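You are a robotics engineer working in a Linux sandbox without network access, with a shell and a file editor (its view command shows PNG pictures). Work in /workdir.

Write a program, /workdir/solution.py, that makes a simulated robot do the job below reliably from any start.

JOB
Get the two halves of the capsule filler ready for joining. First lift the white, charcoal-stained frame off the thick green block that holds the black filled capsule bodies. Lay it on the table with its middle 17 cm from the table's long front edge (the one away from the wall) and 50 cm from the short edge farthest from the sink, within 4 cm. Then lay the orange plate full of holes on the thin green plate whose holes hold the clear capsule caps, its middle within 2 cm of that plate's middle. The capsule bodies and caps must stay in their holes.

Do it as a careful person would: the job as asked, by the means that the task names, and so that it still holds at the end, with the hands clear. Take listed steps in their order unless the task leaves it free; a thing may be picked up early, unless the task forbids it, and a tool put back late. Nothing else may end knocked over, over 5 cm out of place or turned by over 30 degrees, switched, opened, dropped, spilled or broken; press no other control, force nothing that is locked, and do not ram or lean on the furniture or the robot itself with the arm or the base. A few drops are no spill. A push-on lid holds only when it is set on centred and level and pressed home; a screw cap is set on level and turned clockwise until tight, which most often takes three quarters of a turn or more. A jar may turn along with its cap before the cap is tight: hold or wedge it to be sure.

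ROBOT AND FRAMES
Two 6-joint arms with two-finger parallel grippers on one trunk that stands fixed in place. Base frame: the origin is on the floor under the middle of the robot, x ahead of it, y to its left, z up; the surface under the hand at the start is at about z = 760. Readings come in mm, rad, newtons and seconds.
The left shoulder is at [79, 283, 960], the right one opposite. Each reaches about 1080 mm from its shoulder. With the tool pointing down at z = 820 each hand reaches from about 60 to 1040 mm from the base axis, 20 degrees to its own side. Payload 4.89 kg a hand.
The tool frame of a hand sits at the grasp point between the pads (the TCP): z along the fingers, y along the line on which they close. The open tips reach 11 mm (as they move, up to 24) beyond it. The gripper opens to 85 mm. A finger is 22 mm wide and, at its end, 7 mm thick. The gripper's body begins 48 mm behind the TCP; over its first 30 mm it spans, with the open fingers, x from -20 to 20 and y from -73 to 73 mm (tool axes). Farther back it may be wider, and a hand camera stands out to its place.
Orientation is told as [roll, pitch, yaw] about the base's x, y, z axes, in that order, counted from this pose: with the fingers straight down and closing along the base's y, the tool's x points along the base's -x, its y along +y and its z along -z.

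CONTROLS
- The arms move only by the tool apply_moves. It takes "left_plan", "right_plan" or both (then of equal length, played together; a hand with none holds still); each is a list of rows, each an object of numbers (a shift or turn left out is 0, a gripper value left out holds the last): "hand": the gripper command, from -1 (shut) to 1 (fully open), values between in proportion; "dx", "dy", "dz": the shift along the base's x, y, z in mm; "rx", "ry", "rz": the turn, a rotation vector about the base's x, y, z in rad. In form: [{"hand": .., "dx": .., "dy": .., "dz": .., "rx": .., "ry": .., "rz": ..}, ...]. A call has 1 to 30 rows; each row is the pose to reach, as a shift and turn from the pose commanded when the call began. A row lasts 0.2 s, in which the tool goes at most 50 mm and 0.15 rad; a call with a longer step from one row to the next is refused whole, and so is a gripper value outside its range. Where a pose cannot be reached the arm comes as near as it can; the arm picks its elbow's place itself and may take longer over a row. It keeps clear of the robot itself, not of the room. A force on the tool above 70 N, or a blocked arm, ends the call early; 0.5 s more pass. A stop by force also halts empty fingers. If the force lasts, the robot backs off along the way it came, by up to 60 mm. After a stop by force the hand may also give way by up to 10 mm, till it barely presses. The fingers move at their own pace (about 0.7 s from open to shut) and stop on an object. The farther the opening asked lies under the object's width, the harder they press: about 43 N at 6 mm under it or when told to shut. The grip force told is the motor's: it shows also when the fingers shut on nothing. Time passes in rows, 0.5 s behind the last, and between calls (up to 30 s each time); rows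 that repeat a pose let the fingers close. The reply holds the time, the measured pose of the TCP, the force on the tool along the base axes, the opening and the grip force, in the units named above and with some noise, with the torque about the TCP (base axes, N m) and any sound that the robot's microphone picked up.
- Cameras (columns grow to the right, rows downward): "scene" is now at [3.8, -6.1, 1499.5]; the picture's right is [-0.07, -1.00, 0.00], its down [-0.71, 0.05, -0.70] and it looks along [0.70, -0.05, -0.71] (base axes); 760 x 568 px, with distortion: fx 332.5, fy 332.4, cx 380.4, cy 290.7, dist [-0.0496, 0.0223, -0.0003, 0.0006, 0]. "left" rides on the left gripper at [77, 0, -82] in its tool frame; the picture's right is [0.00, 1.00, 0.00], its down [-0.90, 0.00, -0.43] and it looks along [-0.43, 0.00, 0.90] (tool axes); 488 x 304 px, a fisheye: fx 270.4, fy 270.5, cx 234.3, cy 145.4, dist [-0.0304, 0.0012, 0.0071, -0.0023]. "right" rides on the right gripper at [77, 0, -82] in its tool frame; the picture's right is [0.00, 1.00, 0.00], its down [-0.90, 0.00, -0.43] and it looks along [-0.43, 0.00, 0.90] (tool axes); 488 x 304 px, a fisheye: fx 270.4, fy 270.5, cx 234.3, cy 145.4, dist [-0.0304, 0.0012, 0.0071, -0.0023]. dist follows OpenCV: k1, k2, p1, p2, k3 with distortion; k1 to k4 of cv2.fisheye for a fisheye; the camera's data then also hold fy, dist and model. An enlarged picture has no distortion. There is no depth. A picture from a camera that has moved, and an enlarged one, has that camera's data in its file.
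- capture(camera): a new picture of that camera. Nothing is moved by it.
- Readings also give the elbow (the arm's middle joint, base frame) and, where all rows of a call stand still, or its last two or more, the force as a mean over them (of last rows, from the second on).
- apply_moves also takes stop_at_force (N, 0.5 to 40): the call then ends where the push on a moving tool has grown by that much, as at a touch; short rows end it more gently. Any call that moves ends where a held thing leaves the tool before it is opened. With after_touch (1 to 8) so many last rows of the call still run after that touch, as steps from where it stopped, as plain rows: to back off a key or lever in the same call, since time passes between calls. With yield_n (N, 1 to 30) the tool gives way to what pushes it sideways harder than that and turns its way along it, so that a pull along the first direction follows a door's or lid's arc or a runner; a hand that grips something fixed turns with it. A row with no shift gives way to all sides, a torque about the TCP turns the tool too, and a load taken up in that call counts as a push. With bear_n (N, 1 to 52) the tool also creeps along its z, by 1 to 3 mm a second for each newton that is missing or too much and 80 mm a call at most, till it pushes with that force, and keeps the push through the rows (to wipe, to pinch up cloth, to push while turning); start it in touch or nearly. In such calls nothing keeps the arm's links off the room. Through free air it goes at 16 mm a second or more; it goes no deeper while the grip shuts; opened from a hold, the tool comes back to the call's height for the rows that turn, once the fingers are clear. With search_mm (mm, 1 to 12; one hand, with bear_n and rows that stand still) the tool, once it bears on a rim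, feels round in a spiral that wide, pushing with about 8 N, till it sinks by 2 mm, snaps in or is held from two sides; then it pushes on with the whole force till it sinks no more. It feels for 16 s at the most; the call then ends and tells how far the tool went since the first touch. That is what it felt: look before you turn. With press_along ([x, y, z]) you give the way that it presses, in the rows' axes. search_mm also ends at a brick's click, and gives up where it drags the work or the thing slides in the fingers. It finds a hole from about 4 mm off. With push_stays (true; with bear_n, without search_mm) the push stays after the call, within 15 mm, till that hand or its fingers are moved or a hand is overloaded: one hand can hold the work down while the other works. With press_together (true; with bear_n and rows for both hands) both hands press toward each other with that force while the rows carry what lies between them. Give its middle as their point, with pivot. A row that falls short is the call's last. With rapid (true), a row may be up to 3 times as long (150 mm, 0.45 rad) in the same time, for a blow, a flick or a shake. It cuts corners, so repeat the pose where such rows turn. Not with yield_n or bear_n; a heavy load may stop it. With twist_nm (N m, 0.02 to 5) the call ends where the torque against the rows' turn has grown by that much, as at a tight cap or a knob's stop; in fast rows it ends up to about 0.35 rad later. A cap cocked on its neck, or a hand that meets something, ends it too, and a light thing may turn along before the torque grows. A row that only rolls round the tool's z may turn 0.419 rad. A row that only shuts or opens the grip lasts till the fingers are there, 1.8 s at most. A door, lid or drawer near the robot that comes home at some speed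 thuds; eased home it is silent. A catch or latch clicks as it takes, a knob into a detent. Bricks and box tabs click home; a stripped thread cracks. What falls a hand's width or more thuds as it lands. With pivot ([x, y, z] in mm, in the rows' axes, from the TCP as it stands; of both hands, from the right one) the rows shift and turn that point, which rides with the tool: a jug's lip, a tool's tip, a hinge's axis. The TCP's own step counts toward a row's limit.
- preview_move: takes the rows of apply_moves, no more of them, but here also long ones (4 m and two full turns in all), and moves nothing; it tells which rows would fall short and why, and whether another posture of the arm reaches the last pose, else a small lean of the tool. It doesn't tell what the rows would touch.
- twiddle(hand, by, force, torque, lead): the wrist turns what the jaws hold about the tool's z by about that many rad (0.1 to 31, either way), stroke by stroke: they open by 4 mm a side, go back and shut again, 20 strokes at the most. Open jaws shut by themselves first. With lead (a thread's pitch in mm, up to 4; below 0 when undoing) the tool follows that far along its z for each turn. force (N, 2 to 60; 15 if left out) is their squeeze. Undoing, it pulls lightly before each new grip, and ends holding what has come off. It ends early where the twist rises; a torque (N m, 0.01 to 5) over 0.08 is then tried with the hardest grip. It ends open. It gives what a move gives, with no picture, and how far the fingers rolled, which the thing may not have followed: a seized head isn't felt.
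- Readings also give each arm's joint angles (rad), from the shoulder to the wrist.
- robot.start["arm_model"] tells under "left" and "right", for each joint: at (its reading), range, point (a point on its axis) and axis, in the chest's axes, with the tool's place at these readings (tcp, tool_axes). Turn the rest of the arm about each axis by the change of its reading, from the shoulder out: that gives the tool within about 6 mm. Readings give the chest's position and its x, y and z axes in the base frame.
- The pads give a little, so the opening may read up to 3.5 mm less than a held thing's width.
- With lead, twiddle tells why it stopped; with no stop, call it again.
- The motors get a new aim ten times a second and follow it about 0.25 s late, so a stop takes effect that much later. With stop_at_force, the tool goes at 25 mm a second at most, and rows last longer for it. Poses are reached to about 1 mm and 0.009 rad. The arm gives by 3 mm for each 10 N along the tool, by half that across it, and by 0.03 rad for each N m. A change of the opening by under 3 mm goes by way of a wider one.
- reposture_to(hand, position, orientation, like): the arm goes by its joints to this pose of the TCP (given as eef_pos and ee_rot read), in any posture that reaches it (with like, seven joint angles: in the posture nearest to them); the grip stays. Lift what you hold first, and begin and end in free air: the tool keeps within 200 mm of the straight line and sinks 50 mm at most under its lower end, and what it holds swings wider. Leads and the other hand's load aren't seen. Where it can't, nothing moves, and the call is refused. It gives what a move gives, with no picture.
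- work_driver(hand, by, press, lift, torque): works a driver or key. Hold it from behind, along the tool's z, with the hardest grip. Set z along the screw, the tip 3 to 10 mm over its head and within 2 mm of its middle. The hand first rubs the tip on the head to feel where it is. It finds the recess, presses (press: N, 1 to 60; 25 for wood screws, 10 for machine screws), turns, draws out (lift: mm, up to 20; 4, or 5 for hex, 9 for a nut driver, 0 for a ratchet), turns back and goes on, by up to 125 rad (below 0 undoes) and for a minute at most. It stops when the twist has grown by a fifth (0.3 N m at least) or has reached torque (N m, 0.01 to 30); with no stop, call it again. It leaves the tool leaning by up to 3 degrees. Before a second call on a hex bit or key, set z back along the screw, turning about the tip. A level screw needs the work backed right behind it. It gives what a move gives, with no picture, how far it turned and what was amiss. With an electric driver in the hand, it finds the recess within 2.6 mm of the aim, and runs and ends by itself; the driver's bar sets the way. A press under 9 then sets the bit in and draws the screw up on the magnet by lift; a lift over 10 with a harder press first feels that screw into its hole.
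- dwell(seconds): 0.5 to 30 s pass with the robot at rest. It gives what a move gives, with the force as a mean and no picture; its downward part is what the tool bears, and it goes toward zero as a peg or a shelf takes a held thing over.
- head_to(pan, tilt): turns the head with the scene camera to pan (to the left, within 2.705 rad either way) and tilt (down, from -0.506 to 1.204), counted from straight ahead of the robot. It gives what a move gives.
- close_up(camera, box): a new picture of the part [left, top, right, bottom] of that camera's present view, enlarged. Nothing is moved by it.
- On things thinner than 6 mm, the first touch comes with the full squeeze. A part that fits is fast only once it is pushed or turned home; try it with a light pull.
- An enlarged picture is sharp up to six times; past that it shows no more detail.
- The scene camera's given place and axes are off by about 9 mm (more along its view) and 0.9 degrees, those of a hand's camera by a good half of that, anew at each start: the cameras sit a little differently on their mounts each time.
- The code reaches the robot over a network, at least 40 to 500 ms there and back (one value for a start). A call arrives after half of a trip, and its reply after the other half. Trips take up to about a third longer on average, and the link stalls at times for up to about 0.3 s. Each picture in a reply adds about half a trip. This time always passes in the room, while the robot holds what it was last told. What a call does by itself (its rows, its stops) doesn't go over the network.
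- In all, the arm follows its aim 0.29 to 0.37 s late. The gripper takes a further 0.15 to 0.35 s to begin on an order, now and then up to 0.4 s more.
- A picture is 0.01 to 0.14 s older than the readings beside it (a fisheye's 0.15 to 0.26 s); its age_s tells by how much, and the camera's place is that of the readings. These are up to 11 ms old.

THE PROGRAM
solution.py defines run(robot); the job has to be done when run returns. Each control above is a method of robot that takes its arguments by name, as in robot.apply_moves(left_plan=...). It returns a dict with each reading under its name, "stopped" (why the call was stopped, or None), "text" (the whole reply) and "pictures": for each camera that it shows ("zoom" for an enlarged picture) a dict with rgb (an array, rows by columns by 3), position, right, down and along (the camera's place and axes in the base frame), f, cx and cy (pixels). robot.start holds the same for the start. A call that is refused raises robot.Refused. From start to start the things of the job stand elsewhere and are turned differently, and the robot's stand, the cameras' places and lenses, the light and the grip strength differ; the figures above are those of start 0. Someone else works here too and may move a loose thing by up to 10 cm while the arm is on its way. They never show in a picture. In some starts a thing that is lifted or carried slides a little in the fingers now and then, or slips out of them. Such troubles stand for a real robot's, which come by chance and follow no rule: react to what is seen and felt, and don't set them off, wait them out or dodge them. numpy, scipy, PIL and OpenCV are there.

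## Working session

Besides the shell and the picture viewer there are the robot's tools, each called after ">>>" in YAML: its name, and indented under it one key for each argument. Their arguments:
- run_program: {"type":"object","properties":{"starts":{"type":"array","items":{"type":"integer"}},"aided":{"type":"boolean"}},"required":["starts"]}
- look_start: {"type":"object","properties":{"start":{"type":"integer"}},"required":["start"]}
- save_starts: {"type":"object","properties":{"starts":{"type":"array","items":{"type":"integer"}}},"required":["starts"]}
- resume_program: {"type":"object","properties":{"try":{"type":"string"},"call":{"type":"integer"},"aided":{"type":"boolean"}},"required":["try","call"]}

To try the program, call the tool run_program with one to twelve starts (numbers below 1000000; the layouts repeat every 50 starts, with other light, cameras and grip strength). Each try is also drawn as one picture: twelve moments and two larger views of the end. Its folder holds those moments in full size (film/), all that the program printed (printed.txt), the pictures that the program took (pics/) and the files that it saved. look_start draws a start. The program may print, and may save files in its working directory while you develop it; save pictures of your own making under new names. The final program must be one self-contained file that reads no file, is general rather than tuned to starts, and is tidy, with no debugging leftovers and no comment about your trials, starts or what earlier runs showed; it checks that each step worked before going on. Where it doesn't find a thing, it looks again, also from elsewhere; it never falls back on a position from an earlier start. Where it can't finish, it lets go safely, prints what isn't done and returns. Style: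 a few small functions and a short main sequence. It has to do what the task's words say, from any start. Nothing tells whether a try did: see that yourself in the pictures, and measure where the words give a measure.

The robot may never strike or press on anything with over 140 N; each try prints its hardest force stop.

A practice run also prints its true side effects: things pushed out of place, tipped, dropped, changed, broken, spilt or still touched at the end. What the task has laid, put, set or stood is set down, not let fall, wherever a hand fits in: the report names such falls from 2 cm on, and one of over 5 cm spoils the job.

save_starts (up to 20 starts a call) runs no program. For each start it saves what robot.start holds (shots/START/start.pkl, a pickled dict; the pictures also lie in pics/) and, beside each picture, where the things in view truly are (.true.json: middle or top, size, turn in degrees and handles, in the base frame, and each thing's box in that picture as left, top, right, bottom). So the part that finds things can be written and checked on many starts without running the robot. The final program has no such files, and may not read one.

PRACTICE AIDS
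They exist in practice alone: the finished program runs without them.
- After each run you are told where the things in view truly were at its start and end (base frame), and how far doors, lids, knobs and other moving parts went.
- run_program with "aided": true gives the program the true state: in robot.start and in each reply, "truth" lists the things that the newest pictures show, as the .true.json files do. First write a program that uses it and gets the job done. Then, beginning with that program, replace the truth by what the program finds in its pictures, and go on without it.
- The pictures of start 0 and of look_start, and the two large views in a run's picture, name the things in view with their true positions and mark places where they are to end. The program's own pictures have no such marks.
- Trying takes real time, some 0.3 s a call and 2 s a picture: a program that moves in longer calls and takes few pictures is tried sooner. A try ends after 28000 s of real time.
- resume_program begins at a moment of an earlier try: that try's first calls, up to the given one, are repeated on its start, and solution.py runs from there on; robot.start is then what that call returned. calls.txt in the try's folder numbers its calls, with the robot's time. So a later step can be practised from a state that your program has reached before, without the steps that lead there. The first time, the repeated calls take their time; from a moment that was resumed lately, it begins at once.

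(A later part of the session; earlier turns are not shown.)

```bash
    rig.move(carry.tools(raised(carry.start, HOVER), 0, GAP), opening=OPENING)
    seen = follow_orange(rig, carry.start, 6)
    carry.start = levelled(seen) if lies_flat(seen) else seen
    rig.descend(carry.tools(carry.start, 0, GAP))
    follow_orange(rig, carry.start, 6)
    rig.move(carry.tools(carry.start, 0, GAP), carry.tools(carry.start, 0, -SQUEEZE), step=3)
    require(rig.squeezes(), "the hands missed the orange plate")
    lifted = raised(carry.start, carry.height - height(carry.start))
    rig.move(*(carry.tools(T, 0, -SQUEEZE) for T in (lifted, carry.plate(0))), step=5)


def steer_orange(rig, plate, goal, **options):
    """Moves both hands as one, so that the plate between them gets to the goal."""
    return rig.move({hand: goal @ inv(plate) @ rig.aim[hand] for hand in SIDE}, **options)


def carry_orange(rig, carry):
    """Carries the orange plate in stages, lines it up by sight and sets it down."""
    squeeze_orange(rig, carry)
    travel = apart(carry.start, carry.end) + 100 * abs(yaw(carry.end) - yaw(carry.start))
    stages = int(travel / 80) + 1
    for shares in np.linspace(0, 1, 8 * stages + 1)[1:].reshape(stages, 8):
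        require(rig.squeezes(), "the orange plate slipped out")
        require(rig.move(*(carry.tools(carry.plate(s), s, -SQUEEZE) for s in shares), step=14),
                "the carry was stopped")
    plate = carry.plate(1)
    for above in (10, 8):
        require(rig.squeezes(), "the orange plate slipped out")
        seen, plate = follow_orange(rig, plate, 30), raised(carry.end, above)
        steer_orange(rig, seen, plate, step=3)
    steer_orange(rig, plate, raised(carry.end, -2), step=1, stop_at_force=4)
    rig.release(SIDE)
    rig.shift(SIDE, (0, 0, HOVER), step=20)


def make_room(rig):
    """Moves one of the plates so that both hands can take the orange one to the cap plate."""
    orange, green, things = rig.things[ORANGE], rig.things[GREEN], rig.things

    def within_reach(T):
        return plan_carry(raised(T, GREEN.height), raised(T, CAP_FACE), without(things, GREEN))

    if not lies_flat(orange):
        carries = (plan_carry(orange, T, things) for T in nearer_places(orange, rig.front_edge)
                   if not in_the_way(without(things, ORANGE), ORANGE, T, 25))
        carry = next(filter(None, carries), None)
        require(carry, "the hands cannot get at the orange plate")
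        carry_orange(rig, carry)
        survey(rig, ORANGE, GREEN)
    elif not within_reach(green):
        rig.caps_drawn += slide(rig, GREEN, filter(within_reach, nearer_places(green, rig.front_edge)))
    else:
        slide(rig, ORANGE, (T for T in nearer_places(orange, rig.front_edge)
                            if plan_carry(T, raised(green, CAP_FACE), things)))


def plates_are_stacked(rig):
    survey(rig, ORANGE, GREEN)
    orange = rig.things[ORANGE]
    return lies_flat(orange, CAP_FACE + 2) and apart(orange, rig.things[GREEN]) < 14


def stack_plates(rig):
    """Lays the orange plate on the cap plate, and leaves that about where it was found."""
    survey(rig, BLOCK)
    if not plates_are_stacked(rig):
        for _ in range(4):
            carry = plan_carry(rig.things[ORANGE], raised(rig.things[GREEN], CAP_FACE), rig.things)
            if carry:
                break
            make_room(rig)
        require(carry, "both hands cannot reach the plates")
        carry_orange(rig, carry)
        require(plates_are_stacked(rig), "the orange plate does not lie on the cap plate's middle")
    if norm(rig.caps_drawn) > 35:
        rig.caps_drawn += slide(rig, ORANGE, [pose(-rig.caps_drawn) @ rig.things[ORANGE]])
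        require(plates_are_stacked(rig), "the plates came apart")


def persist(rig, step, tries=6):
    """Runs a step until it has worked; tells whether it has."""
    for _ in range(tries):
        try:
            step(rig)
            return True
        except (Setback, rig.robot.Refused) as reason:
            print(f"{step.__name__}: {reason}")
            rig.let_go()
    return False


def run(robot):
    rig = Rig(robot)
    if not all(persist(rig, step) for step in (calibrate, measure_table, lay_frame)):
        print("Not done: the frame is not in its place, nor the orange plate on the cap plate.")
    elif not persist(rig, stack_plates):
        print("Not done: the frame is laid, but the orange plate is not on the cap plate.")
    else:
        print("Done: the frame lies in its place and the orange plate on the cap plate.")
    rig.park()
E
cat > dbg.py <<'E'


# ---- development harness
import pickle, time, traceback
np.set_printoptions(precision=1, suppress=True, linewidth=200)
_LOG = []
_out = open('dbg.txt', 'w')
def _p(*a): print(*a, file=_out, flush=True)
def _f(T):
    if T is None: return 'None'
    return f"({T[0,3]:.1f},{T[1,3]:.1f},h{height(T):.1f},y{np.degrees(yaw(T)):.1f},t{np.degrees(np.arccos(min(1,abs(T[2,2])))):.1f})"
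_TR = {}
_N = {'orange plate': 'middle plate', 'cap plate': 'capping plate face', 'frame': 'powder guard frame', 'block': 'sprung hole plate'}
def _t(part):
    t = _TR.get(_N[part.name])
    return '' if not t else f" true {t.get('centre', t.get('top'))} {t.get('yaw', 0) % 90} {t.get('tilt', '')}"
def _pack(v):
    d = dict(v.lens); d['rgb'] = cv2.imencode('.jpg', d['rgb'], [cv2.IMWRITE_JPEG_QUALITY, 97, cv2.IMWRITE_JPEG_SAMPLING_FACTOR, cv2.IMWRITE_JPEG_SAMPLING_FACTOR_444])[1]
    return v.camera, d, dict(v.mounts)
_fit_holes, _fit_edges, _fit_mounts, _plan_carry, _run, _fte, _slide = fit_holes, fit_edges, fit_mounts, plan_carry, run, find_table_edge, slide
_mh = match_holes; _cnt = []
def match_holes(*a):
    m = _mh(*a); _cnt.append(len(m[1])); return m
def fit_holes(views, part, guess, *a, **k):
    _cnt.clear(); T = _fit_holes(views, part, guess, *a, **k)
    _p(len(_LOG), 'holes', part.name, _cnt, _f(guess), '->', _f(T), _t(part))
    _LOG.append(dict(kind='holes', part=part.name, views=[_pack(v) for v in views], guess=guess, T=T, truth=dict(_TR)))
    return T
def fit_edges(views, part, poses):
    t = time.process_time(); T, s = _fit_edges(views, part, poses)
    _p(len(_LOG), 'edges', part.name, len(poses), '->', _f(T), f'{s:.2f} {time.process_time()-t:.1f}s', _t(part))
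    _LOG.append(dict(kind='edges', part=part.name, views=[_pack(v) for v in views], guess=poses[len(poses)//2], n=len(poses), T=T, s=s, truth=dict(_TR)))
    return T, s
def fit_mounts(mounts, shots):
    r = _fit_mounts(mounts, shots); _p('mounts', f'{r:.3f}', [[len(m[1]) for m in ms] for _, ms in shots])
    _LOG.append(dict(kind='mounts', shots=[(T, [(_pack(m[0]), m[1], m[2]) for m in ms]) for T, ms in shots], truth=dict(_TR)))
    return r
def plan_carry(a, b, *r, **k):
    t = time.process_time(); c = _plan_carry(a, b, *r, **k)
    if c: _p('plan', _f(c.start), _f(c.end), {h: np.degrees(v) for h, v in c.tilts.items()}, f'{c.cost:.0f} {time.process_time()-t:.1f}s')
    return c
def slide(rig, part, ends):
    s = _slide(rig, part, ends); _p('slid', part.name, s); print('slid', part.name, s); return s
class _Robot:
    def __init__(s, r): s.r = r; s.start = r.start; s.Refused = r.Refused; s.n = 0
    def __getattr__(s, name):
        def call(**k):
            s.n += 1
            r = getattr(s.r, name)(**k)
            for t in r.get('truth') or []: _TR[t['name']] = t
            if name == 'apply_moves':
                who = [f.name for f in traceback.extract_stack() if f.name not in ('call', 'play', 'move', 'shift', '<genexpr>')][-1]
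                _p(f"  #{s.n} {r['t']} {who}", *[f"{h[0]}{r[h+'_eef_pos']} F{r[h+'_force']} w{r[h+'_gripper_width']}" for h in SIDE if h + '_plan' in k])
                for l in r['text'].split('\n'):
                    if not l.startswith(('left_', 'right_', 't:', 'chest', 'head', 'left joints', 'right joints')): _p('     >', l[:170])
            return r
        return call
def run(robot):
    try: _run(_Robot(robot))
    finally: pickle.dump(_LOG, open('log.pkl', 'wb'))
_req = require
def require(c, why):
    if not c: _p('SETBACK', why)
    _req(c, why)
E
cat > layouts.py <<'E'
import json
from main import *
def layouts():
    for s in range(30):
        T={}
        for c in('scene','left','right'):
            for t in json.load(open(f'../shots/{s}/pics/000_{c}.true.json'))['things']: T[t['name']]=t
        if s==2: T['capping plate']=dict(centre=[925,-312],yaw=-75)
        if s==29: T['capping plate']=dict(centre=[852,-218],yaw=-22)
        f=lambda n:level(T[n]['centre'],np.radians(T[n]['yaw']))
        B=f('powder guard frame')
        yield s,{BLOCK:B,FRAME:pose((-260,0,0))@B,ORANGE:f('middle plate'),GREEN:f('capping plate')},(np.array([-1.,0]),430-T['work table']['top'][0])
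if __name__=='__main__':
  import time
  np.set_printoptions(precision=0,suppress=True)
  for s,th,fe in layouts():
    t=time.time();c=plan_carry(th[ORANGE],raised(th[GREEN],12),th)
    w=plan_carry(raised(th[GREEN],16),raised(th[GREEN],12),without(th,GREEN))
    print(s,in_the_way({FRAME:th[FRAME]},ORANGE,th[ORANGE],6),bool(w),c and (np.degrees([yaw(c.start),yaw(c.end)]),[np.degrees(v) for v in c.tilts.values()],int(c.cost)),f'{time.time()-t:.1f}')
E
python3 layouts.py
```

```text
0 0.0 True (array([48., 22.]), [array([22., 22.,  0.]), array([15., 15., 30.])], 49) 0.0
1 0.0 True (array([ 4., 58.]), [array([22., 22.,  0.]), array([22., 22.,  0.])], 18) 0.1
2 0.0 False None 0.1
3 0.0 True (array([-3., 12.]), [array([22., 22.,  0.]), array([22., 22.,  0.])], 5) 0.0
4 0.0 True (array([67., 48.]), [array([22., 22.,  0.]), array([22., 22.,  0.])], 16) 0.1
5 0.0 True (array([ 5., -5.]), [array([22., 30.,  0.]), array([22., 22.,  0.])], 9) 0.0
6 0.0 True None 0.1
7 0.0 True (array([-27.,  19.]), [array([22., 22.,  0.]), array([22., 22.,  0.])], 14) 0.0
8 0.0 True (array([ 15., -23.]), [array([30., 22., 10.]), array([22., 22., 20.])], 49) 0.1
9 0.0 True (array([-49.,  -8.]), [array([22., 22., 20.]), array([22., 22.,  0.])], 35) 0.2
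10 0.0 True (array([76., 56.]), [array([22., 30.,  0.]), array([22., 22.,  0.])], 23) 0.2
11 0.0 True (array([-35., -27.]), [array([22., 22., 10.]), array([22., 22.,  0.])], 24) 0.1
12 0.0 True (array([ -2., -33.]), [array([22., 22., 30.]), array([22., 22.,  0.])], 41) 0.2
13 0.0 True (array([44., -4.]), [array([22., 22.,  0.]), array([22., 22., 20.])], 37) 0.0
14 0.0 True (array([ 11., -22.]), [array([22., 22., 10.]), array([22., 22.,  0.])], 23) 0.1
15 0.0 False None 0.4
16 0.0 True (array([-22., -49.]), [array([22., 22.,  0.]), array([22., 22.,  0.])], 16) 0.0
17 0.0 True (array([-47., -21.]), [array([15., 15., 10.]), array([22., 22.,  0.])], 27) 0.1
18 0.0 True (array([ 8., 28.]), [array([22., 30.,  0.]), array([22., 22.,  0.])], 13) 0.2
19 0.0 True (array([61., 53.]), [array([22., 22.,  0.]), array([22., 22.,  0.])], 13) 0.1
20 0.0 False None 0.3
21 0.0 True (array([14., 21.]), [array([22., 30.,  0.]), array([22., 22.,  0.])], 13) 0.0
22 0.0 True (array([73., 47.]), [array([22., 22.,  0.]), array([15., 15., 30.])], 56) 0.1
23 0.0 True (array([ 8., 65.]), [array([22., 22.,  0.]), array([22., 22.,  0.])], 19) 0.0
24 0.0 True (array([-55., -21.]), [array([22., 22., 30.]), array([22., 22.,  0.])], 46) 0.2
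25 0.0 True (array([18., 56.]), [array([22., 22.,  0.]), array([22., 22.,  0.])], 16) 0.1
26 0.0 True (array([32., 67.]), [array([22., 22.,  0.]), array([15., 15.,  0.])], 27) 0.1
27 0.0 True (array([15., -8.]), [array([22., 22., 30.]), array([22., 22.,  0.])], 38) 0.2
28 0.0 True (array([27., -8.]), [array([22., 22., 20.]), array([22., 22.,  0.])], 32) 0.2
29 0.0 True (array([38., 68.]), [array([22., 22.,  0.]), array([15., 15., 20.])], 48) 0.2
```

```bash
cd /workdir; ls; ls dev runs; cat dev/main.py
```

```text
dev
pics
runs
shots
solution.py
start0
dev:
a.png
b.png
collect.py
dbg.py
exp2.py
layouts.py
lib0.py
logs.py
m0.png
m12.png
m18.png
m24.png
m6.png
main.py
mont.py
p0.py
reach.py
summ.py
t1.py
t2.py
vis.py

runs:
003_start0
004_start0
005_start4
006_start24
007_start24
008_start1
008_start10
008_start12
008_start15
008_start2
008_start20
008_start29
008_start3
008_start6
008_start8
"""Gets the two halves of a capsule filler ready for joining.

The left hand pinches a rail of the frame, lifts it off the block and lays it on the table.
The orange plate is wider than a gripper, so both hands squeeze it between their fingertips
and lay it on the cap plate, holes over caps.

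Lengths are in mm and angles in rad. A pose is a 4 x 4 matrix in the base frame; that of a
part lies in the middle of its underside.
"""
from collections import namedtuple
from itertools import product

import cv2
import numpy as np
from numpy.linalg import inv, norm
from scipy.ndimage import maximum_filter
from scipy.optimize import least_squares
from scipy.spatial.transform import Rotation

TABLE_Z = 760.0
FROM_FRONT_EDGE = 170.0
FROM_LEFT_EDGE = 500.0      # the sink stands beyond the table's right end

# half: half its width; holes: the height at which its holes show; channel: the colour in
# which they show best; edges: (half width, height, side from which the edge can be seen).
Part = namedtuple("Part", "name half height holes channel edges")
ORANGE = Part("orange plate", 76.3, 9.0, 9.0, 0, ())
GREEN = Part("cap plate", 76.3, 16.0, 13.0, 1, ((76.3, 0.5, 1), (76.3, 11.5, -1)))
BLOCK = Part("block", 80.0, 48.0, 36.0, 1, ())
FRAME = Part("frame", 80.0, 20.5, None, None,
             ((80, 20.5, 0), (63.5, 20.5, 0), (80, 0, 1), (63.5, 6, -1)))
CAP_FACE = 12.0             # height of the cap plate's face, from which the caps stand out
RAIL = 16.5                 # width of the frame's rails
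PITCH = 13.0                # distance from hole to hole
HOLES = np.vstack([PITCH * np.array(list(product(np.arange(10) - 4.5, repeat=2))),
                   list(product((-68.0, 68.0), repeat=2))])

SIDE = {"left": 1, "right": -1}
QUARTER = np.pi / 2
DOWN = np.diag([-1.0, 1.0, -1.0, 1.0])
OPENING = 40.0              # of the fingers, unless they pinch or press
HOVER = 60.0                # height from which the hands come down on a part
CARRY_HEIGHT = 26.0
GAP = 8.0                   # between fingertip and plate before the squeeze
SQUEEZE = 8.0               # how far each hand aims into the plate, for about 14 N
MAX_STRETCH = 808.0         # shoulder to wrist, with the elbow still a little bent


class Setback(Exception):
    """A step did not work out and has to be looked at afresh."""


# Geometry

def pose(at=(0, 0, 0), turn=(0, 0, 0)):
    """A pose, or a stack of them, from positions and rotation vectors."""
    at, turn = np.broadcast_arrays(np.asarray(at, float), np.asarray(turn, float))
    T = np.tile(np.eye(4), at.shape[:-1] + (1, 1))
    T[..., :3, :3] = Rotation.from_rotvec(turn.copy()).as_matrix()
    T[..., :3, 3] = at
    return T


def level(xy, angle=0.0, above=0.0):
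    return pose((xy[0], xy[1], TABLE_Z + above), (0, 0, angle))


def levelled(T, above=0.0):
    return level(place(T), yaw(T), above)


def raised(T, by):
    return pose((0, 0, by)) @ T


def place(T):
    return T[..., :3, 3]


def height(T):
    return T[2, 3] - TABLE_Z


def yaw(T):
    return np.arctan2(T[1, 0], T[0, 0])


def apart(A, B):
    return norm((place(A) - place(B))[..., :2], axis=-1)


def lies_flat(T, above=0.0):
    return abs(height(T) - above) < 4.5 and T[2, 2] > np.cos(0.04)


def difference(A, B):
    """Shift and rotation vector that take pose A to pose B."""
    return np.r_[place(B) - place(A), Rotation.from_matrix(B[:3, :3] @ A[:3, :3].T).as_rotvec()]


def between(A, B, share):
    step = difference(A, B) * share
    return pose(place(A) + step[:3], step[3:]) @ pose(-place(A)) @ A


def quarter_turns(T):
    """The four poses that describe one square part, the least turned first."""
    return sorted((T @ pose(turn=(0, 0, k * QUARTER)) for k in range(4)), key=lambda U: abs(yaw(U)))


def carried(T, points):
    return np.asarray(points, float) @ np.swapaxes(T[..., :3, :3], -1, -2) + T[..., None, :3, 3]


def mirrored(*points):
    return np.array([(i * x, j * y, z) for x, y, z in points for i in (1, -1) for j in (1, -1)])


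def footprint(part, T):
    ticks = np.linspace(3 - part.half, part.half - 3, 13)
    return carried(T, list(product(ticks, ticks, [0])))


def floor_under(points, things, margin):
    """For each point, the z of the table or of the highest thing within the margin of it."""
    floor = np.full(points.shape[:-1], TABLE_Z)
    for part, T in things.items():
        over = abs(carried(inv(T), points)[..., :2]).max(-1) < part.half + margin
        floor = np.maximum(floor, over * (T[2, 3] + part.height))
    return floor


def in_the_way(things, part, T, margin):
    """Height of the highest thing under or beside a part at T; zero on the bare table."""
    return floor_under(footprint(part, T), things, margin).max() - TABLE_Z


def without(things, part):
    return {other: T for other, T in things.items() if other is not part}


# Pictures

class View:
    """A picture, with its camera's pose corrected by that camera's mounting error."""

    def __init__(self, camera, picture, mounts):
        self.camera, self.lens, self.mounts = camera, picture, mounts
        self.rgb = np.asarray(picture["rgb"], np.float32)
        self.told = pose(picture["position"])
        self.told[:3, :3] = np.column_stack([picture[k] for k in ("right", "down", "along")])

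    def pixels(self, points):
        lens, T = self.lens, self.told @ self.mounts[self.camera]
        rays = (points - place(T)) @ T[:3, :3]
        xy = rays[..., :2] / np.maximum(rays[..., 2:], 1e-3)
        if "dist" in lens:
            r = norm(xy, axis=-1, keepdims=True) + 1e-9
            if lens["model"] == "fisheye":
                angle = np.arctan(r)
                xy = xy * angle / r * np.polyval([*lens["dist"][::-1], 1], angle ** 2)
            else:
                xy = xy * (1 + lens["dist"][0] * r ** 2 + lens["dist"][1] * r ** 4)
        return xy * (lens["f"], lens.get("fy", lens["f"])) + (lens["cx"], lens["cy"])

    def mm_per_pixel(self, T):
        return norm(place(T) - place(self.told)) / self.lens["f"]

    def flattened(self, plane, half, step):
        """The picture as seen square on to a plane, and each pixel's point in that plane."""
        x, y = np.meshgrid(*[np.arange(-half, half + step / 2, step)] * 2)
        grid = np.dstack([x, y, 0 * x])
        return sample(self.rgb, self.pixels(carried(plane, grid))), grid


def sample(image, pixels):
    return cv2.remap(image, pixels.astype(np.float32), None, cv2.INTER_LINEAR)


def blur(image, sigma):
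    return cv2.GaussianBlur(image.astype(np.float32), (0, 0), sigma)


def peaks(score, spacing, least):
    """Rows and columns of a score's local maxima, the highest first."""
    rows, cols = np.nonzero((score == maximum_filter(score, spacing)) & (score > least))
    order = np.argsort(-score[rows, cols])
    return rows[order], cols[order]


def colours(rgb):
    """Masks of what has the colour of each plate."""
    r, g, b = np.moveaxis(rgb + 4, -1, 0)
    green = (g > 1.15 * r) & (g > 1.1 * b)
    dark = (r + g + b < 0.3 * np.percentile(r + g + b, 80)) & rgb.any(-1)
    return {ORANGE: (r > 1.55 * g) & (r > 2.2 * b) & (r > 50), GREEN: green, BLOCK: green | dark}


def coloured_spots(view, part):
    """Level poses at which a patch of the part's colour and size lies, the likeliest first."""
    plane = level((850, 0), above=part.holes)
    image, grid = view.flattened(plane, 640, 4)
    share = blur(colours(image)[part], 11)
    return [level(xy) for xy in carried(plane, grid[peaks(share, 35, 0.3)])[:6]]


def find_holes(view, plane, channel):
    """Middles of dark round spots of a capsule's width, in the plane's own axes."""
    step = 0.5
    image, grid = view.flattened(plane, 140, step)
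    gy, gx = np.gradient(blur(np.log(image[..., channel] + 10), 1))
    size = np.sqrt(gx ** 2 + gy ** 2 + 0.06 ** 2)
    y, x = np.mgrid[-14:15, -14:15] * step
    r = np.hypot(x, y) + 1e-9
    ring = np.exp(-0.5 * ((r - 4.3) / 0.6) ** 2)
    ring /= ring.sum() * r
    score = cv2.filter2D(gx / size, -1, ring * x) + cv2.filter2D(gy / size, -1, ring * y)
    around = blur(image, 6)
    score *= around[..., channel] > 0.9 * around.max(2)
    rows, cols = (index + 1 for index in peaks(score[1:-1, 1:-1], 13, 0.35))
    holes = grid[rows, cols]
    for axis, (dr, dc) in enumerate(((0, 1), (1, 0))):
        before, at, after = (score[rows + k * dr, cols + k * dc] for k in (-1, 0, 1))
        holes[:, axis] += step * (after - before) / (4 * at - 2 * after - 2 * before + 1e-9)
    return holes


def match_holes(view, part, guess):
    """The part's holes that a view shows near the guess: (view, points on the part, pixels)."""
    plane = guess @ pose((0, 0, part.holes))
    holes = find_holes(view, plane, part.channel)
    spots = holes[:, 0] + 1j * holes[:, 1]
    links = (spots[:, None] - spots).ravel()
    links = links[abs(abs(links) - PITCH) < 3]
    heading = np.exp(0.25j * np.angle(np.sum(links ** 4)))
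    rows = [links[abs(np.angle(links / way)) < 0.3] for way in (heading, 1j * heading)]
    if min(map(len, rows)) < 8:
        return view, np.zeros((0, 3)), np.zeros((0, 2))
    cells = holes[:, :2] @ inv([(np.median(row.real), np.median(row.imag)) for row in rows])
    phase = np.angle(-np.exp(2j * np.pi * cells).sum(0)) / (2 * np.pi)
    middles = phase + np.array(list(product(range(-4, 5), repeat=2)))
    gaps = norm((middles[:, None] + HOLES / PITCH)[:, :, None] - cells, axis=-1)
    votes = (gaps.min(2) < 0.16) @ np.repeat((1, 3), (100, 4))
    gaps = gaps[np.argmax(votes - 0.5 * norm(middles, axis=1))]
    seen = gaps.min(1) < 0.16
    points = np.column_stack([HOLES[seen], np.full(seen.sum(), part.holes)])
    return view, points, view.pixels(carried(plane, holes[gaps.argmin(1)[seen]]))


def misfit(T, view, points, pixels):
    """How far, across the line of sight, points of a part at T lie from where they were seen."""
    return (view.pixels(carried(T, points)) - pixels).ravel() * view.mm_per_pixel(T)


def solve(residuals, count):
    return least_squares(lambda x: np.concatenate(residuals(x)), np.zeros(count),
                         loss="soft_l1", f_scale=0.3, x_scale="jac", max_nfev=60).x


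def fit_holes(views, part, guess):
    """Pose of a plate near the guess, or None where too few of its holes show."""
    matches = sorted((match_holes(view, part, guess) for view in views), key=lambda m: -len(m[1]))
    T, used = guess, [m for m in matches[:1] if len(m[1]) >= 30]
    for _ in range(2):
        if not used:
            return None
        x = solve(lambda x: [misfit(T @ pose(x[:3], x[3:]), *m) for m in used], 6)
        T = T @ pose(x[:3], x[3:])
        used = [m for m in matches if len(m[1]) >= 15 and np.mean(abs(misfit(T, *m))) < 2]
    return T


def fit_mounts(mounts, shots):
    """Sets the cameras' mounting errors so that they agree on plates that lie on the table.

    A shot is a plate's rough pose and its matches at one moment. Returns the worst misfit.
    """
    def residuals(x):
        errors, shifts = x[:18].reshape(3, 6), x[18:].reshape(-1, 3)
        mounts.update({camera: pose(e[:3], e[3:]) for camera, e in zip(mounts, errors)})
        found = [misfit(T @ pose((dx, dy, 0), (0, 0, angle)), *match)
                 for (T, matches), (dx, dy, angle) in zip(shots, shifts) for match in matches]
        return found + [(errors * np.repeat((0.1, 60), 3)).ravel()]

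    return max(np.median(abs(r)) for r in residuals(solve(residuals, 18 + 3 * len(shots)))[:-1])


def edge_field(view, part):
    """Strength and direction, as a doubled angle, of the edges that may be the part's."""
    image, allowed = np.log(view.rgb + 25), 1
    if part is GREEN:
        masks = colours(blur(view.rgb, 1))
        image, allowed = np.dstack([masks[GREEN]] * 2), blur(masks[ORANGE], 3)[..., None] < 0.02
    gy, gx = np.gradient(blur(image, 1), axis=(0, 1))
    field = np.dstack([(gx * gx - gy * gy).sum(2), 2 * (gx * gy).sum(2)])
    return allowed * field / ((gx * gx + gy * gy).sum(2, keepdims=True) + 0.002)


def edge_scores(part, poses, view, field, samples):
    """For each pose, how well the part's visible edges fall on edges of the picture."""
    sides = pose(turn=np.outer(range(4), (0, 0, QUARTER)))
    marks = [((x, x * y, z), (0, 1, 0), (facing, 0, 0))
             for x, z, facing in part.edges for y in np.linspace(-0.85, 0.85, samples)]
    points, ways, facings = (carried(sides, column).reshape(-1, 3) for column in zip(*marks))
    visible = np.sum((carried(inv(poses), [place(view.told)]) - points) * facings, axis=2) >= 0
    pixels = view.pixels(carried(poses, points))
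    u, v = np.moveaxis(view.pixels(carried(poses, points + ways)) - pixels, -1, 0)
    straight, diagonal = np.moveaxis(sample(field, pixels), -1, 0)
    agreement = ((v * v - u * u) * straight - 2 * u * v * diagonal) / (u * u + v * v + 1e-9)
    return np.sum(agreement * visible, axis=1) / visible.sum(1)


def fit_edges(views, part, poses):
    """A part's pose, refined from the best of a stack of poses, and how well its edges fit."""
    chance = np.random.default_rng(0)
    freedom = np.array((1, 1, 0, 0, 0, 0.01) if part is GREEN else (1, 1, 1, 0.01, 0.01, 0.01))
    edges = [edge_field(view, part) for view in views]
    for width, kept, samples in ((3.0, 24, 6), (1.5, 8, 12), (0.6, 3, 16)):
        fields = [blur(e, width / view.mm_per_pixel(poses[0])) for view, e in zip(views, edges)]

        def rate(stack):
            return np.mean([edge_scores(part, stack, *pair, samples)
                            for pair in zip(views, fields)], axis=0)

        scores = np.concatenate([rate(poses[i:i + 5000]) for i in range(0, len(poses), 5000)])
        poses = poses[np.argsort(-scores)[:kept]]
        for _ in range(8):
            steps = chance.normal(size=(100, 6)) * freedom * np.linspace(0, width, 100)[:, None]
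            tries = poses[:, None] @ pose(steps[:, :3], steps[:, 3:])
            scores = rate(tries.reshape(-1, 4, 4)).reshape(len(poses), -1)
            poses = tries[np.arange(len(poses)), scores.argmax(1)]
    return poses[scores.max(1).argmax()], scores.max()


def poses_around(T, reach, rises=(0,)):
    """A grid of shifted and turned poses of a square part."""
    shifts, turns = np.arange(-reach, reach + 1, 6), np.radians(np.arange(-45, 45, 5))
    grid = np.array(list(product(shifts, shifts, rises, [0], [0], turns)))
    return T @ pose(grid[:, :3], grid[:, 3:])


def find_table_edge(view, start, heading):
    """The first long straight edge beyond a point on the table: (outward normal, offset)."""
    best, edge = 0, None
    for angle in heading + np.radians(np.arange(-10, 10.1, 0.5)):
< truncated lines 392-604 >
...ns, **options)
        arrived = not self.reading["stopped"] and "short by" not in self.reading["text"]
        self.aim.update(rows[-1] if arrived else {hand: self.tool(hand) for hand in rows[0]})
        return arrived

    def shift(self, hands, by, **options):
        return self.move({hand: pose(by) @ self.aim[hand] for hand in hands}, **options)

    def descend(self, tools, opening=None):
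        """Brings free hands down gently, making up for the error that their readings show."""
        for above, step in ((HOVER / 2, 20), (12, 5), (0, 3)):
            goal = {hand: raised(T, above) for hand, T in tools.items()}
            require(self.move(goal, step=step, opening=opening, stop_at_force=5),
                    "a hand met something on its way down")
            for hand in tools:
                error = place(self.tool(hand)) - place(self.aim[hand])
                self.aim[hand] = pose(error * (0.5, 0.5, 0.8)) @ self.aim[hand]

    def let_go(self):
        """Sets down whatever the hands hold, frees it and lifts the hands clear."""
        low = [hand for hand in SIDE if height(self.aim[hand]) < 105]
        holding = ["left"] if self.pinches() else list(SIDE) if self.squeezes() else []
        if holding and sum(self.reading[hand + "_force"][2] for hand in holding) < 2:
            self.shift(holding, (0, 0, -65), step=2.5, stop_at_force=3)
        self.release(holding)
        if low:
            self.shift(low, (0, 0, HOVER), step=20)

    def release(self, hands):
        if len(hands) == 2:
            self.move({hand: pose((SQUEEZE + GAP - 2) * self.outward(hand)) @ self.aim[hand]
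                       for hand in SIDE}, step=3)
        elif hands:
            self.shift(hands, (0, 0, 0), opening=OPENING)

    def park(self, hands=tuple(SIDE)):
        goal = {hand: level((400, 600 * SIDE[hand]), above=240) @ DOWN for hand in hands}
        if any(apart(T, self.aim[hand]) > 20 for hand, T in goal.items()):
            self.move(goal, opening=OPENING)

    def look(self, camera):
        view = View(camera, self.robot.capture(camera=camera)["pictures"][camera], self.mounts)
        if camera == "scene":
            self.overview = view
        return view

    def zoom(self, T, view=None):
        """Enlarged picture of a part, by the head or by the camera that just took the view."""
        view = view or self.overview
        size = np.array(view.rgb.shape[1::-1])
        middle = np.clip(view.pixels(place(raised(T, 15))), 20, size - 20)
        half = np.array((175, 135)) / view.mm_per_pixel(T)
        box = np.clip([middle - half, middle + half], 0, size).astype(int).ravel().tolist()
        picture = self.robot.close_up(camera=view.camera, box=box)["pictures"]["zoom"]
        return View(view.camera, picture, self.mounts)

    def outlooks(self):
        """Views of the table: by the head with the arms aside, then by each hand from above."""
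        self.park()
        yield self.look("scene")
        for hand, side in SIDE.items():
            for y in (450, 100):
                self.move({hand: level((620, y * side), above=340) @ pose(turn=(0, 0.1, 0)) @ DOWN})
                yield self.look(hand)
            self.park()


def require(condition, otherwise):
    if not condition:
        raise Setback(otherwise)


# Finding things

def find_plate(rig, view, part):
    """Pose of a plate in a wide view, checked and measured on an enlarged picture, or None."""
    for spot in coloured_spots(view, part):
        T = fit_holes([rig.zoom(spot, view)], part, spot)
        if T is not None and (part is ORANGE or abs(height(T)) < 10):
            return levelled(T) if part is not ORANGE or lies_flat(T) else T
    if part is GREEN and ORANGE in rig.things:
        cover = levelled(rig.things[ORANGE])
        T, score = fit_edges([rig.zoom(cover, view)], GREEN, poses_around(cover, 90))
        if score > 0.12:
            return T
    return None


def survey(rig, *parts):
    """Finds these plates anew, from other viewpoints if need be."""
    missing = list(parts)
    for view in rig.outlooks():
        for part in list(missing):
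            T = find_plate(rig, view, part)
            if T is not None:
                rig.things[part] = T
                missing.remove(part)
        if not missing:
            return
    raise Setback(f"the {missing[0].name} is not to be seen")


def find_frame(rig):
    """Finds the frame where the hand last had it, else at the block or on the way from it."""
    block = rig.things[BLOCK]
    for guess in (rig.things.get(FRAME, block), between(block, rig.goal, 0.5), block, rig.goal):
        guess = levelled(guess)
        rig.move({"left": gaze("left", guess)}, opening=85)
        views = [rig.zoom(guess), rig.look("left")]
        T, score = fit_edges(views, FRAME, poses_around(guess, 72, (0, 16, 31)))
        if score > 0.33:
            rig.things[FRAME] = T
            return T
    raise Setback("the frame is not to be seen")


def follow_frame(rig, expected):
    """The frame's exact pose near the left hand, where it should still be about as expected."""
    nearby = expected @ pose(list(product((-5, 0, 5), repeat=3)))
    T, score = fit_edges([rig.zoom(expected), rig.look("left")], FRAME, nearby)
    require(score > 0.3, "the frame is not where it should be")
    rig.things[FRAME] = T
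    return T


def follow_orange(rig, expected, within):
    """The orange plate's exact pose between the hands."""
    T = fit_holes([rig.look(hand) for hand in SIDE] + [rig.zoom(expected)], ORANGE, expected)
    require(T is not None and apart(T, expected) < within, "the orange plate is not where it was")
    return T


# The steps

def calibrate(rig):
    """Finds how the cameras sit on their mounts, from the plates' holes as they all see them."""
    rig.robot.head_to(pan=0.0, tilt=0.8)
    rig.mounts.update({camera: np.eye(4) for camera in rig.mounts})
    shots = []
    for part, hands, rolls in ((ORANGE, SIDE, (-0.6, 0.6)), (GREEN, ["right"], (0.0,))):
        survey(rig, part)
        T = levelled(rig.things[part])
        for roll in rolls:
            rig.move({hand: gaze(hand, T, roll) for hand in hands})
            views = [rig.zoom(T)] + [rig.zoom(T, rig.look(hand)) for hand in hands]
            matches = [match_holes(view, part, T) for view in views]
            require(all(len(m[1]) > 75 for m in matches), f"the {part.name} is not where it was")
            shots.append((T, matches))
        require(fit_mounts(rig.mounts, shots) < 0.6, "the cameras disagree")


def measure_table(rig):
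    """Finds the frame's place from the table's front edge and its left one."""
    survey(rig, BLOCK)
    for view in rig.outlooks():
        edges = [find_table_edge(view, place(rig.things[BLOCK]), way) for way in (np.pi, QUARTER)]
        if all(edges) and abs(edges[0][0] @ edges[1][0]) < 0.04:
            normals, offsets = zip(*edges)
            rig.front_edge = edges[0]
            rig.goal = level(inv(normals) @ np.subtract(offsets, (FROM_FRONT_EDGE, FROM_LEFT_EDGE)))
            return
    raise Setback("the table's edges are not to be seen")


def slide(rig, part, ends):
    """Draws a plate over the table to the first of these poses that it can; returns the shift."""
    start = rig.things[part]
    for end in ends:
        plan = plan_slide(part, start, end, rig.things)
        if plan:
            break
    else:
        raise Setback(f"there is no way to draw the {part.name} to a better place")
    hand, tool = plan
    shift = (place(end) - place(start)) * (1, 1, 0)
    rig.move({hand: raised(tool, HOVER)}, opening=0)
    seen = fit_holes([rig.zoom(start), rig.look(hand)], part, start)
    require(seen is not None and apart(seen, start) < 4, f"the {part.name} is not where it was")
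    rig.descend({hand: raised(tool, 3)})
    rig.move({hand: raised(tool, -2.5)}, step=2)
    rig.shift([hand], shift, step=6)
    rig.shift([hand], (0, 0, HOVER), step=20)
    survey(rig, ORANGE, GREEN)
    return shift


def pinch_frame(rig):
    """Takes the frame by a rail and lifts it clear; returns its pose."""
    frame, grip = plan_pinch(find_frame(rig), rig.things)
    rig.move({"left": raised(frame @ grip, HOVER)}, {"left": raised(frame @ grip, HOVER / 2)},
             opening=OPENING)
    frame = follow_frame(rig, frame)
    rig.descend({"left": frame @ grip})
    rig.move({"left": frame @ grip}, opening=0)
    require(rig.pinches(), "the fingers missed the frame")
    lowest = footprint(FRAME, frame)[:, 2].min() - TABLE_Z
    rise = max(in_the_way(without(rig.things, FRAME), FRAME, frame, 20) + 7 - lowest, 10)
    require(rig.shift(["left"], (0, 0, rise), step=5) and rig.pinches(), "the frame slipped out")
    return follow_frame(rig, raised(frame, rise))


def carry_frame(rig, frame, end):
    """Carries the held frame low over what lies on the way; returns its pose over the end."""
    others, grip = without(rig.things, FRAME), inv(frame) @ rig.aim["left"]
    way = [between(frame, end, s) for s in np.linspace(0, 1, int(apart(frame, end) / 15) + 2)]
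    way = [levelled(T, max(in_the_way(others, FRAME, T, 25) + 7, 18)) for T in way]
    arrived = rig.move(*({"left": T @ grip} for T in way), step=20)
    rig.things[FRAME] = rig.aim["left"] @ inv(grip)
    require(arrived and rig.pinches(), "the frame slipped out")
    return follow_frame(rig, way[-1])


def frame_is_laid(rig):
    frame = find_frame(rig)
    return lies_flat(frame) and apart(frame, rig.goal) < 20


def lay_frame(rig):
    """Lifts the frame off the block, or from where it has got to, and lays it in its place."""
    survey(rig, BLOCK, ORANGE, GREEN)
    for part in (ORANGE, GREEN):
        if in_the_way({FRAME: rig.goal}, part, rig.things[part], 6):
            slide(rig, part, (T for T in nearer_places(rig.things[part], rig.front_edge)
                              if not in_the_way({FRAME: rig.goal}, part, T, 20)))
    frame = pinch_frame(rig)
    end = min(quarter_turns(rig.goal), key=lambda T: norm(difference(frame, T)[3:]))
    frame = carry_frame(rig, frame, end)
    grip = inv(frame) @ rig.aim["left"]
    rig.move({"left": levelled(end, height(frame)) @ grip}, {"left": raised(end, -4) @ grip},
             step=2, stop_at_force=3)
    rig.release(["left"])
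    rig.shift(["left"], (0, 0, HOVER), step=20)
    require(frame_is_laid(rig), "the frame does not lie in its place")


def squeeze_orange(rig, carry):
    """Takes the orange plate between both hands and lifts it."""
    rig.move(carry.tools(raised(carry.start, HOVER), 0, GAP), opening=OPENING)
    seen = follow_orange(rig, carry.start, 6)
    carry.start = levelled(seen) if lies_flat(seen) else seen
    rig.descend(carry.tools(carry.start, 0, GAP))
    follow_orange(rig, carry.start, 6)
    rig.move(carry.tools(carry.start, 0, GAP), carry.tools(carry.start, 0, -SQUEEZE), step=3)
    require(rig.squeezes(), "the hands missed the orange plate")
    lifted = raised(carry.start, carry.height - height(carry.start))
    rig.move(*(carry.tools(T, 0, -SQUEEZE) for T in (lifted, carry.plate(0))), step=5)


def steer_orange(rig, plate, goal, **options):
    """Moves both hands as one, so that the plate between them gets to the goal."""
    return rig.move({hand: goal @ inv(plate) @ rig.aim[hand] for hand in SIDE}, **options)


def carry_orange(rig, carry):
    """Carries the orange plate in stages, lines it up by sight and sets it down."""
    squeeze_orange(rig, carry)
    travel = apart(carry.start, carry.end) + 100 * abs(yaw(carry.end) - yaw(carry.start))
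    stages = int(travel / 80) + 1
    for shares in np.linspace(0, 1, 8 * stages + 1)[1:].reshape(stages, 8):
        require(rig.squeezes(), "the orange plate slipped out")
        require(rig.move(*(carry.tools(carry.plate(s), s, -SQUEEZE) for s in shares), step=14),
                "the carry was stopped")
    plate = carry.plate(1)
    for above in (10, 8):
        require(rig.squeezes(), "the orange plate slipped out")
        seen, plate = follow_orange(rig, plate, 30), raised(carry.end, above)
        steer_orange(rig, seen, plate, step=3)
    steer_orange(rig, plate, raised(carry.end, -2), step=1, stop_at_force=4)
    rig.release(SIDE)
    rig.shift(SIDE, (0, 0, HOVER), step=20)


def make_room(rig):
    """Moves one of the plates so that both hands can take the orange one to the cap plate."""
    orange, green, things = rig.things[ORANGE], rig.things[GREEN], rig.things

    def within_reach(T):
        return plan_carry(raised(T, GREEN.height), raised(T, CAP_FACE), without(things, GREEN))

    if not lies_flat(orange):
        carries = (plan_carry(orange, T, things) for T in nearer_places(orange, rig.front_edge)
                   if not in_the_way(without(things, ORANGE), ORANGE, T, 25))
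        carry = next(filter(None, carries), None)
        require(carry, "the hands cannot get at the orange plate")
        carry_orange(rig, carry)
        survey(rig, ORANGE, GREEN)
    elif not within_reach(green):
        rig.caps_drawn += slide(rig, GREEN, filter(within_reach, nearer_places(green, rig.front_edge)))
    else:
        slide(rig, ORANGE, (T for T in nearer_places(orange, rig.front_edge)
                            if plan_carry(T, raised(green, CAP_FACE), things)))


def plates_are_stacked(rig):
    survey(rig, ORANGE, GREEN)
    orange = rig.things[ORANGE]
    return lies_flat(orange, CAP_FACE + 2) and apart(orange, rig.things[GREEN]) < 14


def stack_plates(rig):
    """Lays the orange plate on the cap plate, and leaves that about where it was found."""
    survey(rig, BLOCK)
    if not plates_are_stacked(rig):
        for _ in range(4):
            carry = plan_carry(rig.things[ORANGE], raised(rig.things[GREEN], CAP_FACE), rig.things)
            if carry:
                break
            make_room(rig)
        require(carry, "both hands cannot reach the plates")
        carry_orange(rig, carry)
        require(plates_are_stacked(rig), "the orange plate does not lie on the cap plate's middle")
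    if norm(rig.caps_drawn) > 35:
        rig.caps_drawn += slide(rig, ORANGE, [pose(-rig.caps_drawn) @ rig.things[ORANGE]])
        require(plates_are_stacked(rig), "the plates came apart")


def persist(rig, step, tries=6):
    """Runs a step until it has worked; tells whether it has."""
    for _ in range(tries):
        try:
            step(rig)
            return True
        except (Setback, rig.robot.Refused) as reason:
            print(f"{step.__name__}: {reason}")
            rig.let_go()
    return False


def run(robot):
    rig = Rig(robot)
    if not all(persist(rig, step) for step in (calibrate, measure_table, lay_frame)):
        print("Not done: the frame is not in its place, nor the orange plate on the cap plate.")
    elif not persist(rig, stack_plates):
        print("Not done: the frame is laid, but the orange plate is not on the cap plate.")
    else:
        print("Done: the frame lies in its place and the orange plate on the cap plate.")
    rig.park()
```

```bash
cd /workdir; cat dev/dbg.py; cat dev/mont.py; cat dev/layouts.py
```

```text
# ---- development harness
import pickle, time, traceback
np.set_printoptions(precision=1, suppress=True, linewidth=200)
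_LOG = []
_out = open('dbg.txt', 'w')
def _p(*a): print(*a, file=_out, flush=True)
def _f(T):
    if T is None: return 'None'
    return f"({T[0,3]:.1f},{T[1,3]:.1f},h{height(T):.1f},y{np.degrees(yaw(T)):.1f},t{np.degrees(np.arccos(min(1,abs(T[2,2])))):.1f})"
_TR = {}
_N = {'orange plate': 'middle plate', 'cap plate': 'capping plate face', 'frame': 'powder guard frame', 'block': 'sprung hole plate'}
def _t(part):
    t = _TR.get(_N[part.name])
    return '' if not t else f" true {t.get('centre', t.get('top'))} {t.get('yaw', 0) % 90} {t.get('tilt', '')}"
def _pack(v):
    d = dict(v.lens); d['rgb'] = cv2.imencode('.jpg', d['rgb'], [cv2.IMWRITE_JPEG_QUALITY, 97, cv2.IMWRITE_JPEG_SAMPLING_FACTOR, cv2.IMWRITE_JPEG_SAMPLING_FACTOR_444])[1]
    return v.camera, d, dict(v.mounts)
_fit_holes, _fit_edges, _fit_mounts, _plan_carry, _run, _fte, _slide = fit_holes, fit_edges, fit_mounts, plan_carry, run, find_table_edge, slide
_mh = match_holes; _cnt = []
def match_holes(*a):
    m = _mh(*a); _cnt.append(len(m[1])); return m
def fit_holes(views, part, guess, *a, **k):
    _cnt.clear(); T = _fit_holes(views, part, guess, *a, **k)
    _p(len(_LOG), 'holes', part.name, _cnt, _f(guess), '->', _f(T), _t(part))
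    _LOG.append(dict(kind='holes', part=part.name, views=[_pack(v) for v in views], guess=guess, T=T, truth=dict(_TR)))
    return T
def fit_edges(views, part, poses):
    t = time.process_time(); T, s = _fit_edges(views, part, poses)
    _p(len(_LOG), 'edges', part.name, len(poses), '->', _f(T), f'{s:.2f} {time.process_time()-t:.1f}s', _t(part))
    _LOG.append(dict(kind='edges', part=part.name, views=[_pack(v) for v in views], guess=poses[len(poses)//2], n=len(poses), T=T, s=s, truth=dict(_TR)))
    return T, s
def fit_mounts(mounts, shots):
    r = _fit_mounts(mounts, shots); _p('mounts', f'{r:.3f}', [[len(m[1]) for m in ms] for _, ms in shots])
    _LOG.append(dict(kind='mounts', shots=[(T, [(_pack(m[0]), m[1], m[2]) for m in ms]) for T, ms in shots], truth=dict(_TR)))
    return r
def plan_carry(a, b, *r, **k):
    t = time.process_time(); c = _plan_carry(a, b, *r, **k)
    if c: _p('plan', _f(c.start), _f(c.end), {h: np.degrees(v) for h, v in c.tilts.items()}, f'{c.cost:.0f} {time.process_time()-t:.1f}s')
    return c
def slide(rig, part, ends):
    s = _slide(rig, part, ends); _p('slid', part.name, s); print('slid', part.name, s); return s
class _Robot:
    def __init__(s, r): s.r = r; s.start = r.start; s.Refused = r.Refused; s.n = 0
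    def __getattr__(s, name):
        def call(**k):
            s.n += 1
            r = getattr(s.r, name)(**k)
            for t in r.get('truth') or []: _TR[t['name']] = t
            if name == 'apply_moves':
                who = [f.name for f in traceback.extract_stack() if f.name not in ('call', 'play', 'move', 'shift', '<genexpr>')][-1]
                _p(f"  #{s.n} {r['t']} {who}", *[f"{h[0]}{r[h+'_eef_pos']} F{r[h+'_force']} w{r[h+'_gripper_width']}" for h in SIDE if h + '_plan' in k])
                for l in r['text'].split('\n'):
                    if not l.startswith(('left_', 'right_', 't:', 'chest', 'head', 'left joints', 'right joints')): _p('     >', l[:170])
            return r
        return call
def run(robot):
    try: _run(_Robot(robot))
    finally: pickle.dump(_LOG, open('log.pkl', 'wb'))
_req = require
def require(c, why):
    if not c: _p('SETBACK', why)
    _req(c, why)
import sys
from PIL import Image, ImageDraw
out,cols,scale=sys.argv[1],int(sys.argv[2]),float(sys.argv[3]); fs=sys.argv[4:]
ims=[Image.open(f).convert('RGB') for f in fs]
ims=[i.resize((int(i.width*scale),int(i.height*scale)),Image.LANCZOS) for i in ims]
w=max(i.width for i in ims);h=max(i.height for i in ims)
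M=Image.new('RGB',(w*cols,h*((len(ims)+cols-1)//cols)))
for k,i in enumerate(ims):
    ImageDraw.Draw(i).text((3,3),'/'.join(fs[k].split('/')[-3:]),fill=(255,255,0)); M.paste(i,(w*(k%cols),h*(k//cols)))
M.save(out)
import json
from main import *
def layouts():
    for s in range(30):
        T={}
        for c in('scene','left','right'):
            for t in json.load(open(f'../shots/{s}/pics/000_{c}.true.json'))['things']: T[t['name']]=t
        if s==2: T['capping plate']=dict(centre=[925,-312],yaw=-75)
        if s==29: T['capping plate']=dict(centre=[852,-218],yaw=-22)
        f=lambda n:level(T[n]['centre'],np.radians(T[n]['yaw']))
        B=f('powder guard frame')
        yield s,{BLOCK:B,FRAME:pose((-260,0,0))@B,ORANGE:f('middle plate'),GREEN:f('capping plate')},(np.array([-1.,0]),430-T['work table']['top'][0])
if __name__=='__main__':
  import time
  np.set_printoptions(precision=0,suppress=True)
  for s,th,fe in layouts():
    t=time.time();c=plan_carry(th[ORANGE],raised(th[GREEN],12),th)
    w=plan_carry(raised(th[GREEN],16),raised(th[GREEN],12),without(th,GREEN))
    print(s,in_the_way({FRAME:th[FRAME]},ORANGE,th[ORANGE],6),bool(w),c and (np.degrees([yaw(c.start),yaw(c.end)]),[np.degrees(v) for v in c.tilts.values()],int(c.cost)),f'{time.time()-t:.1f}')
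```

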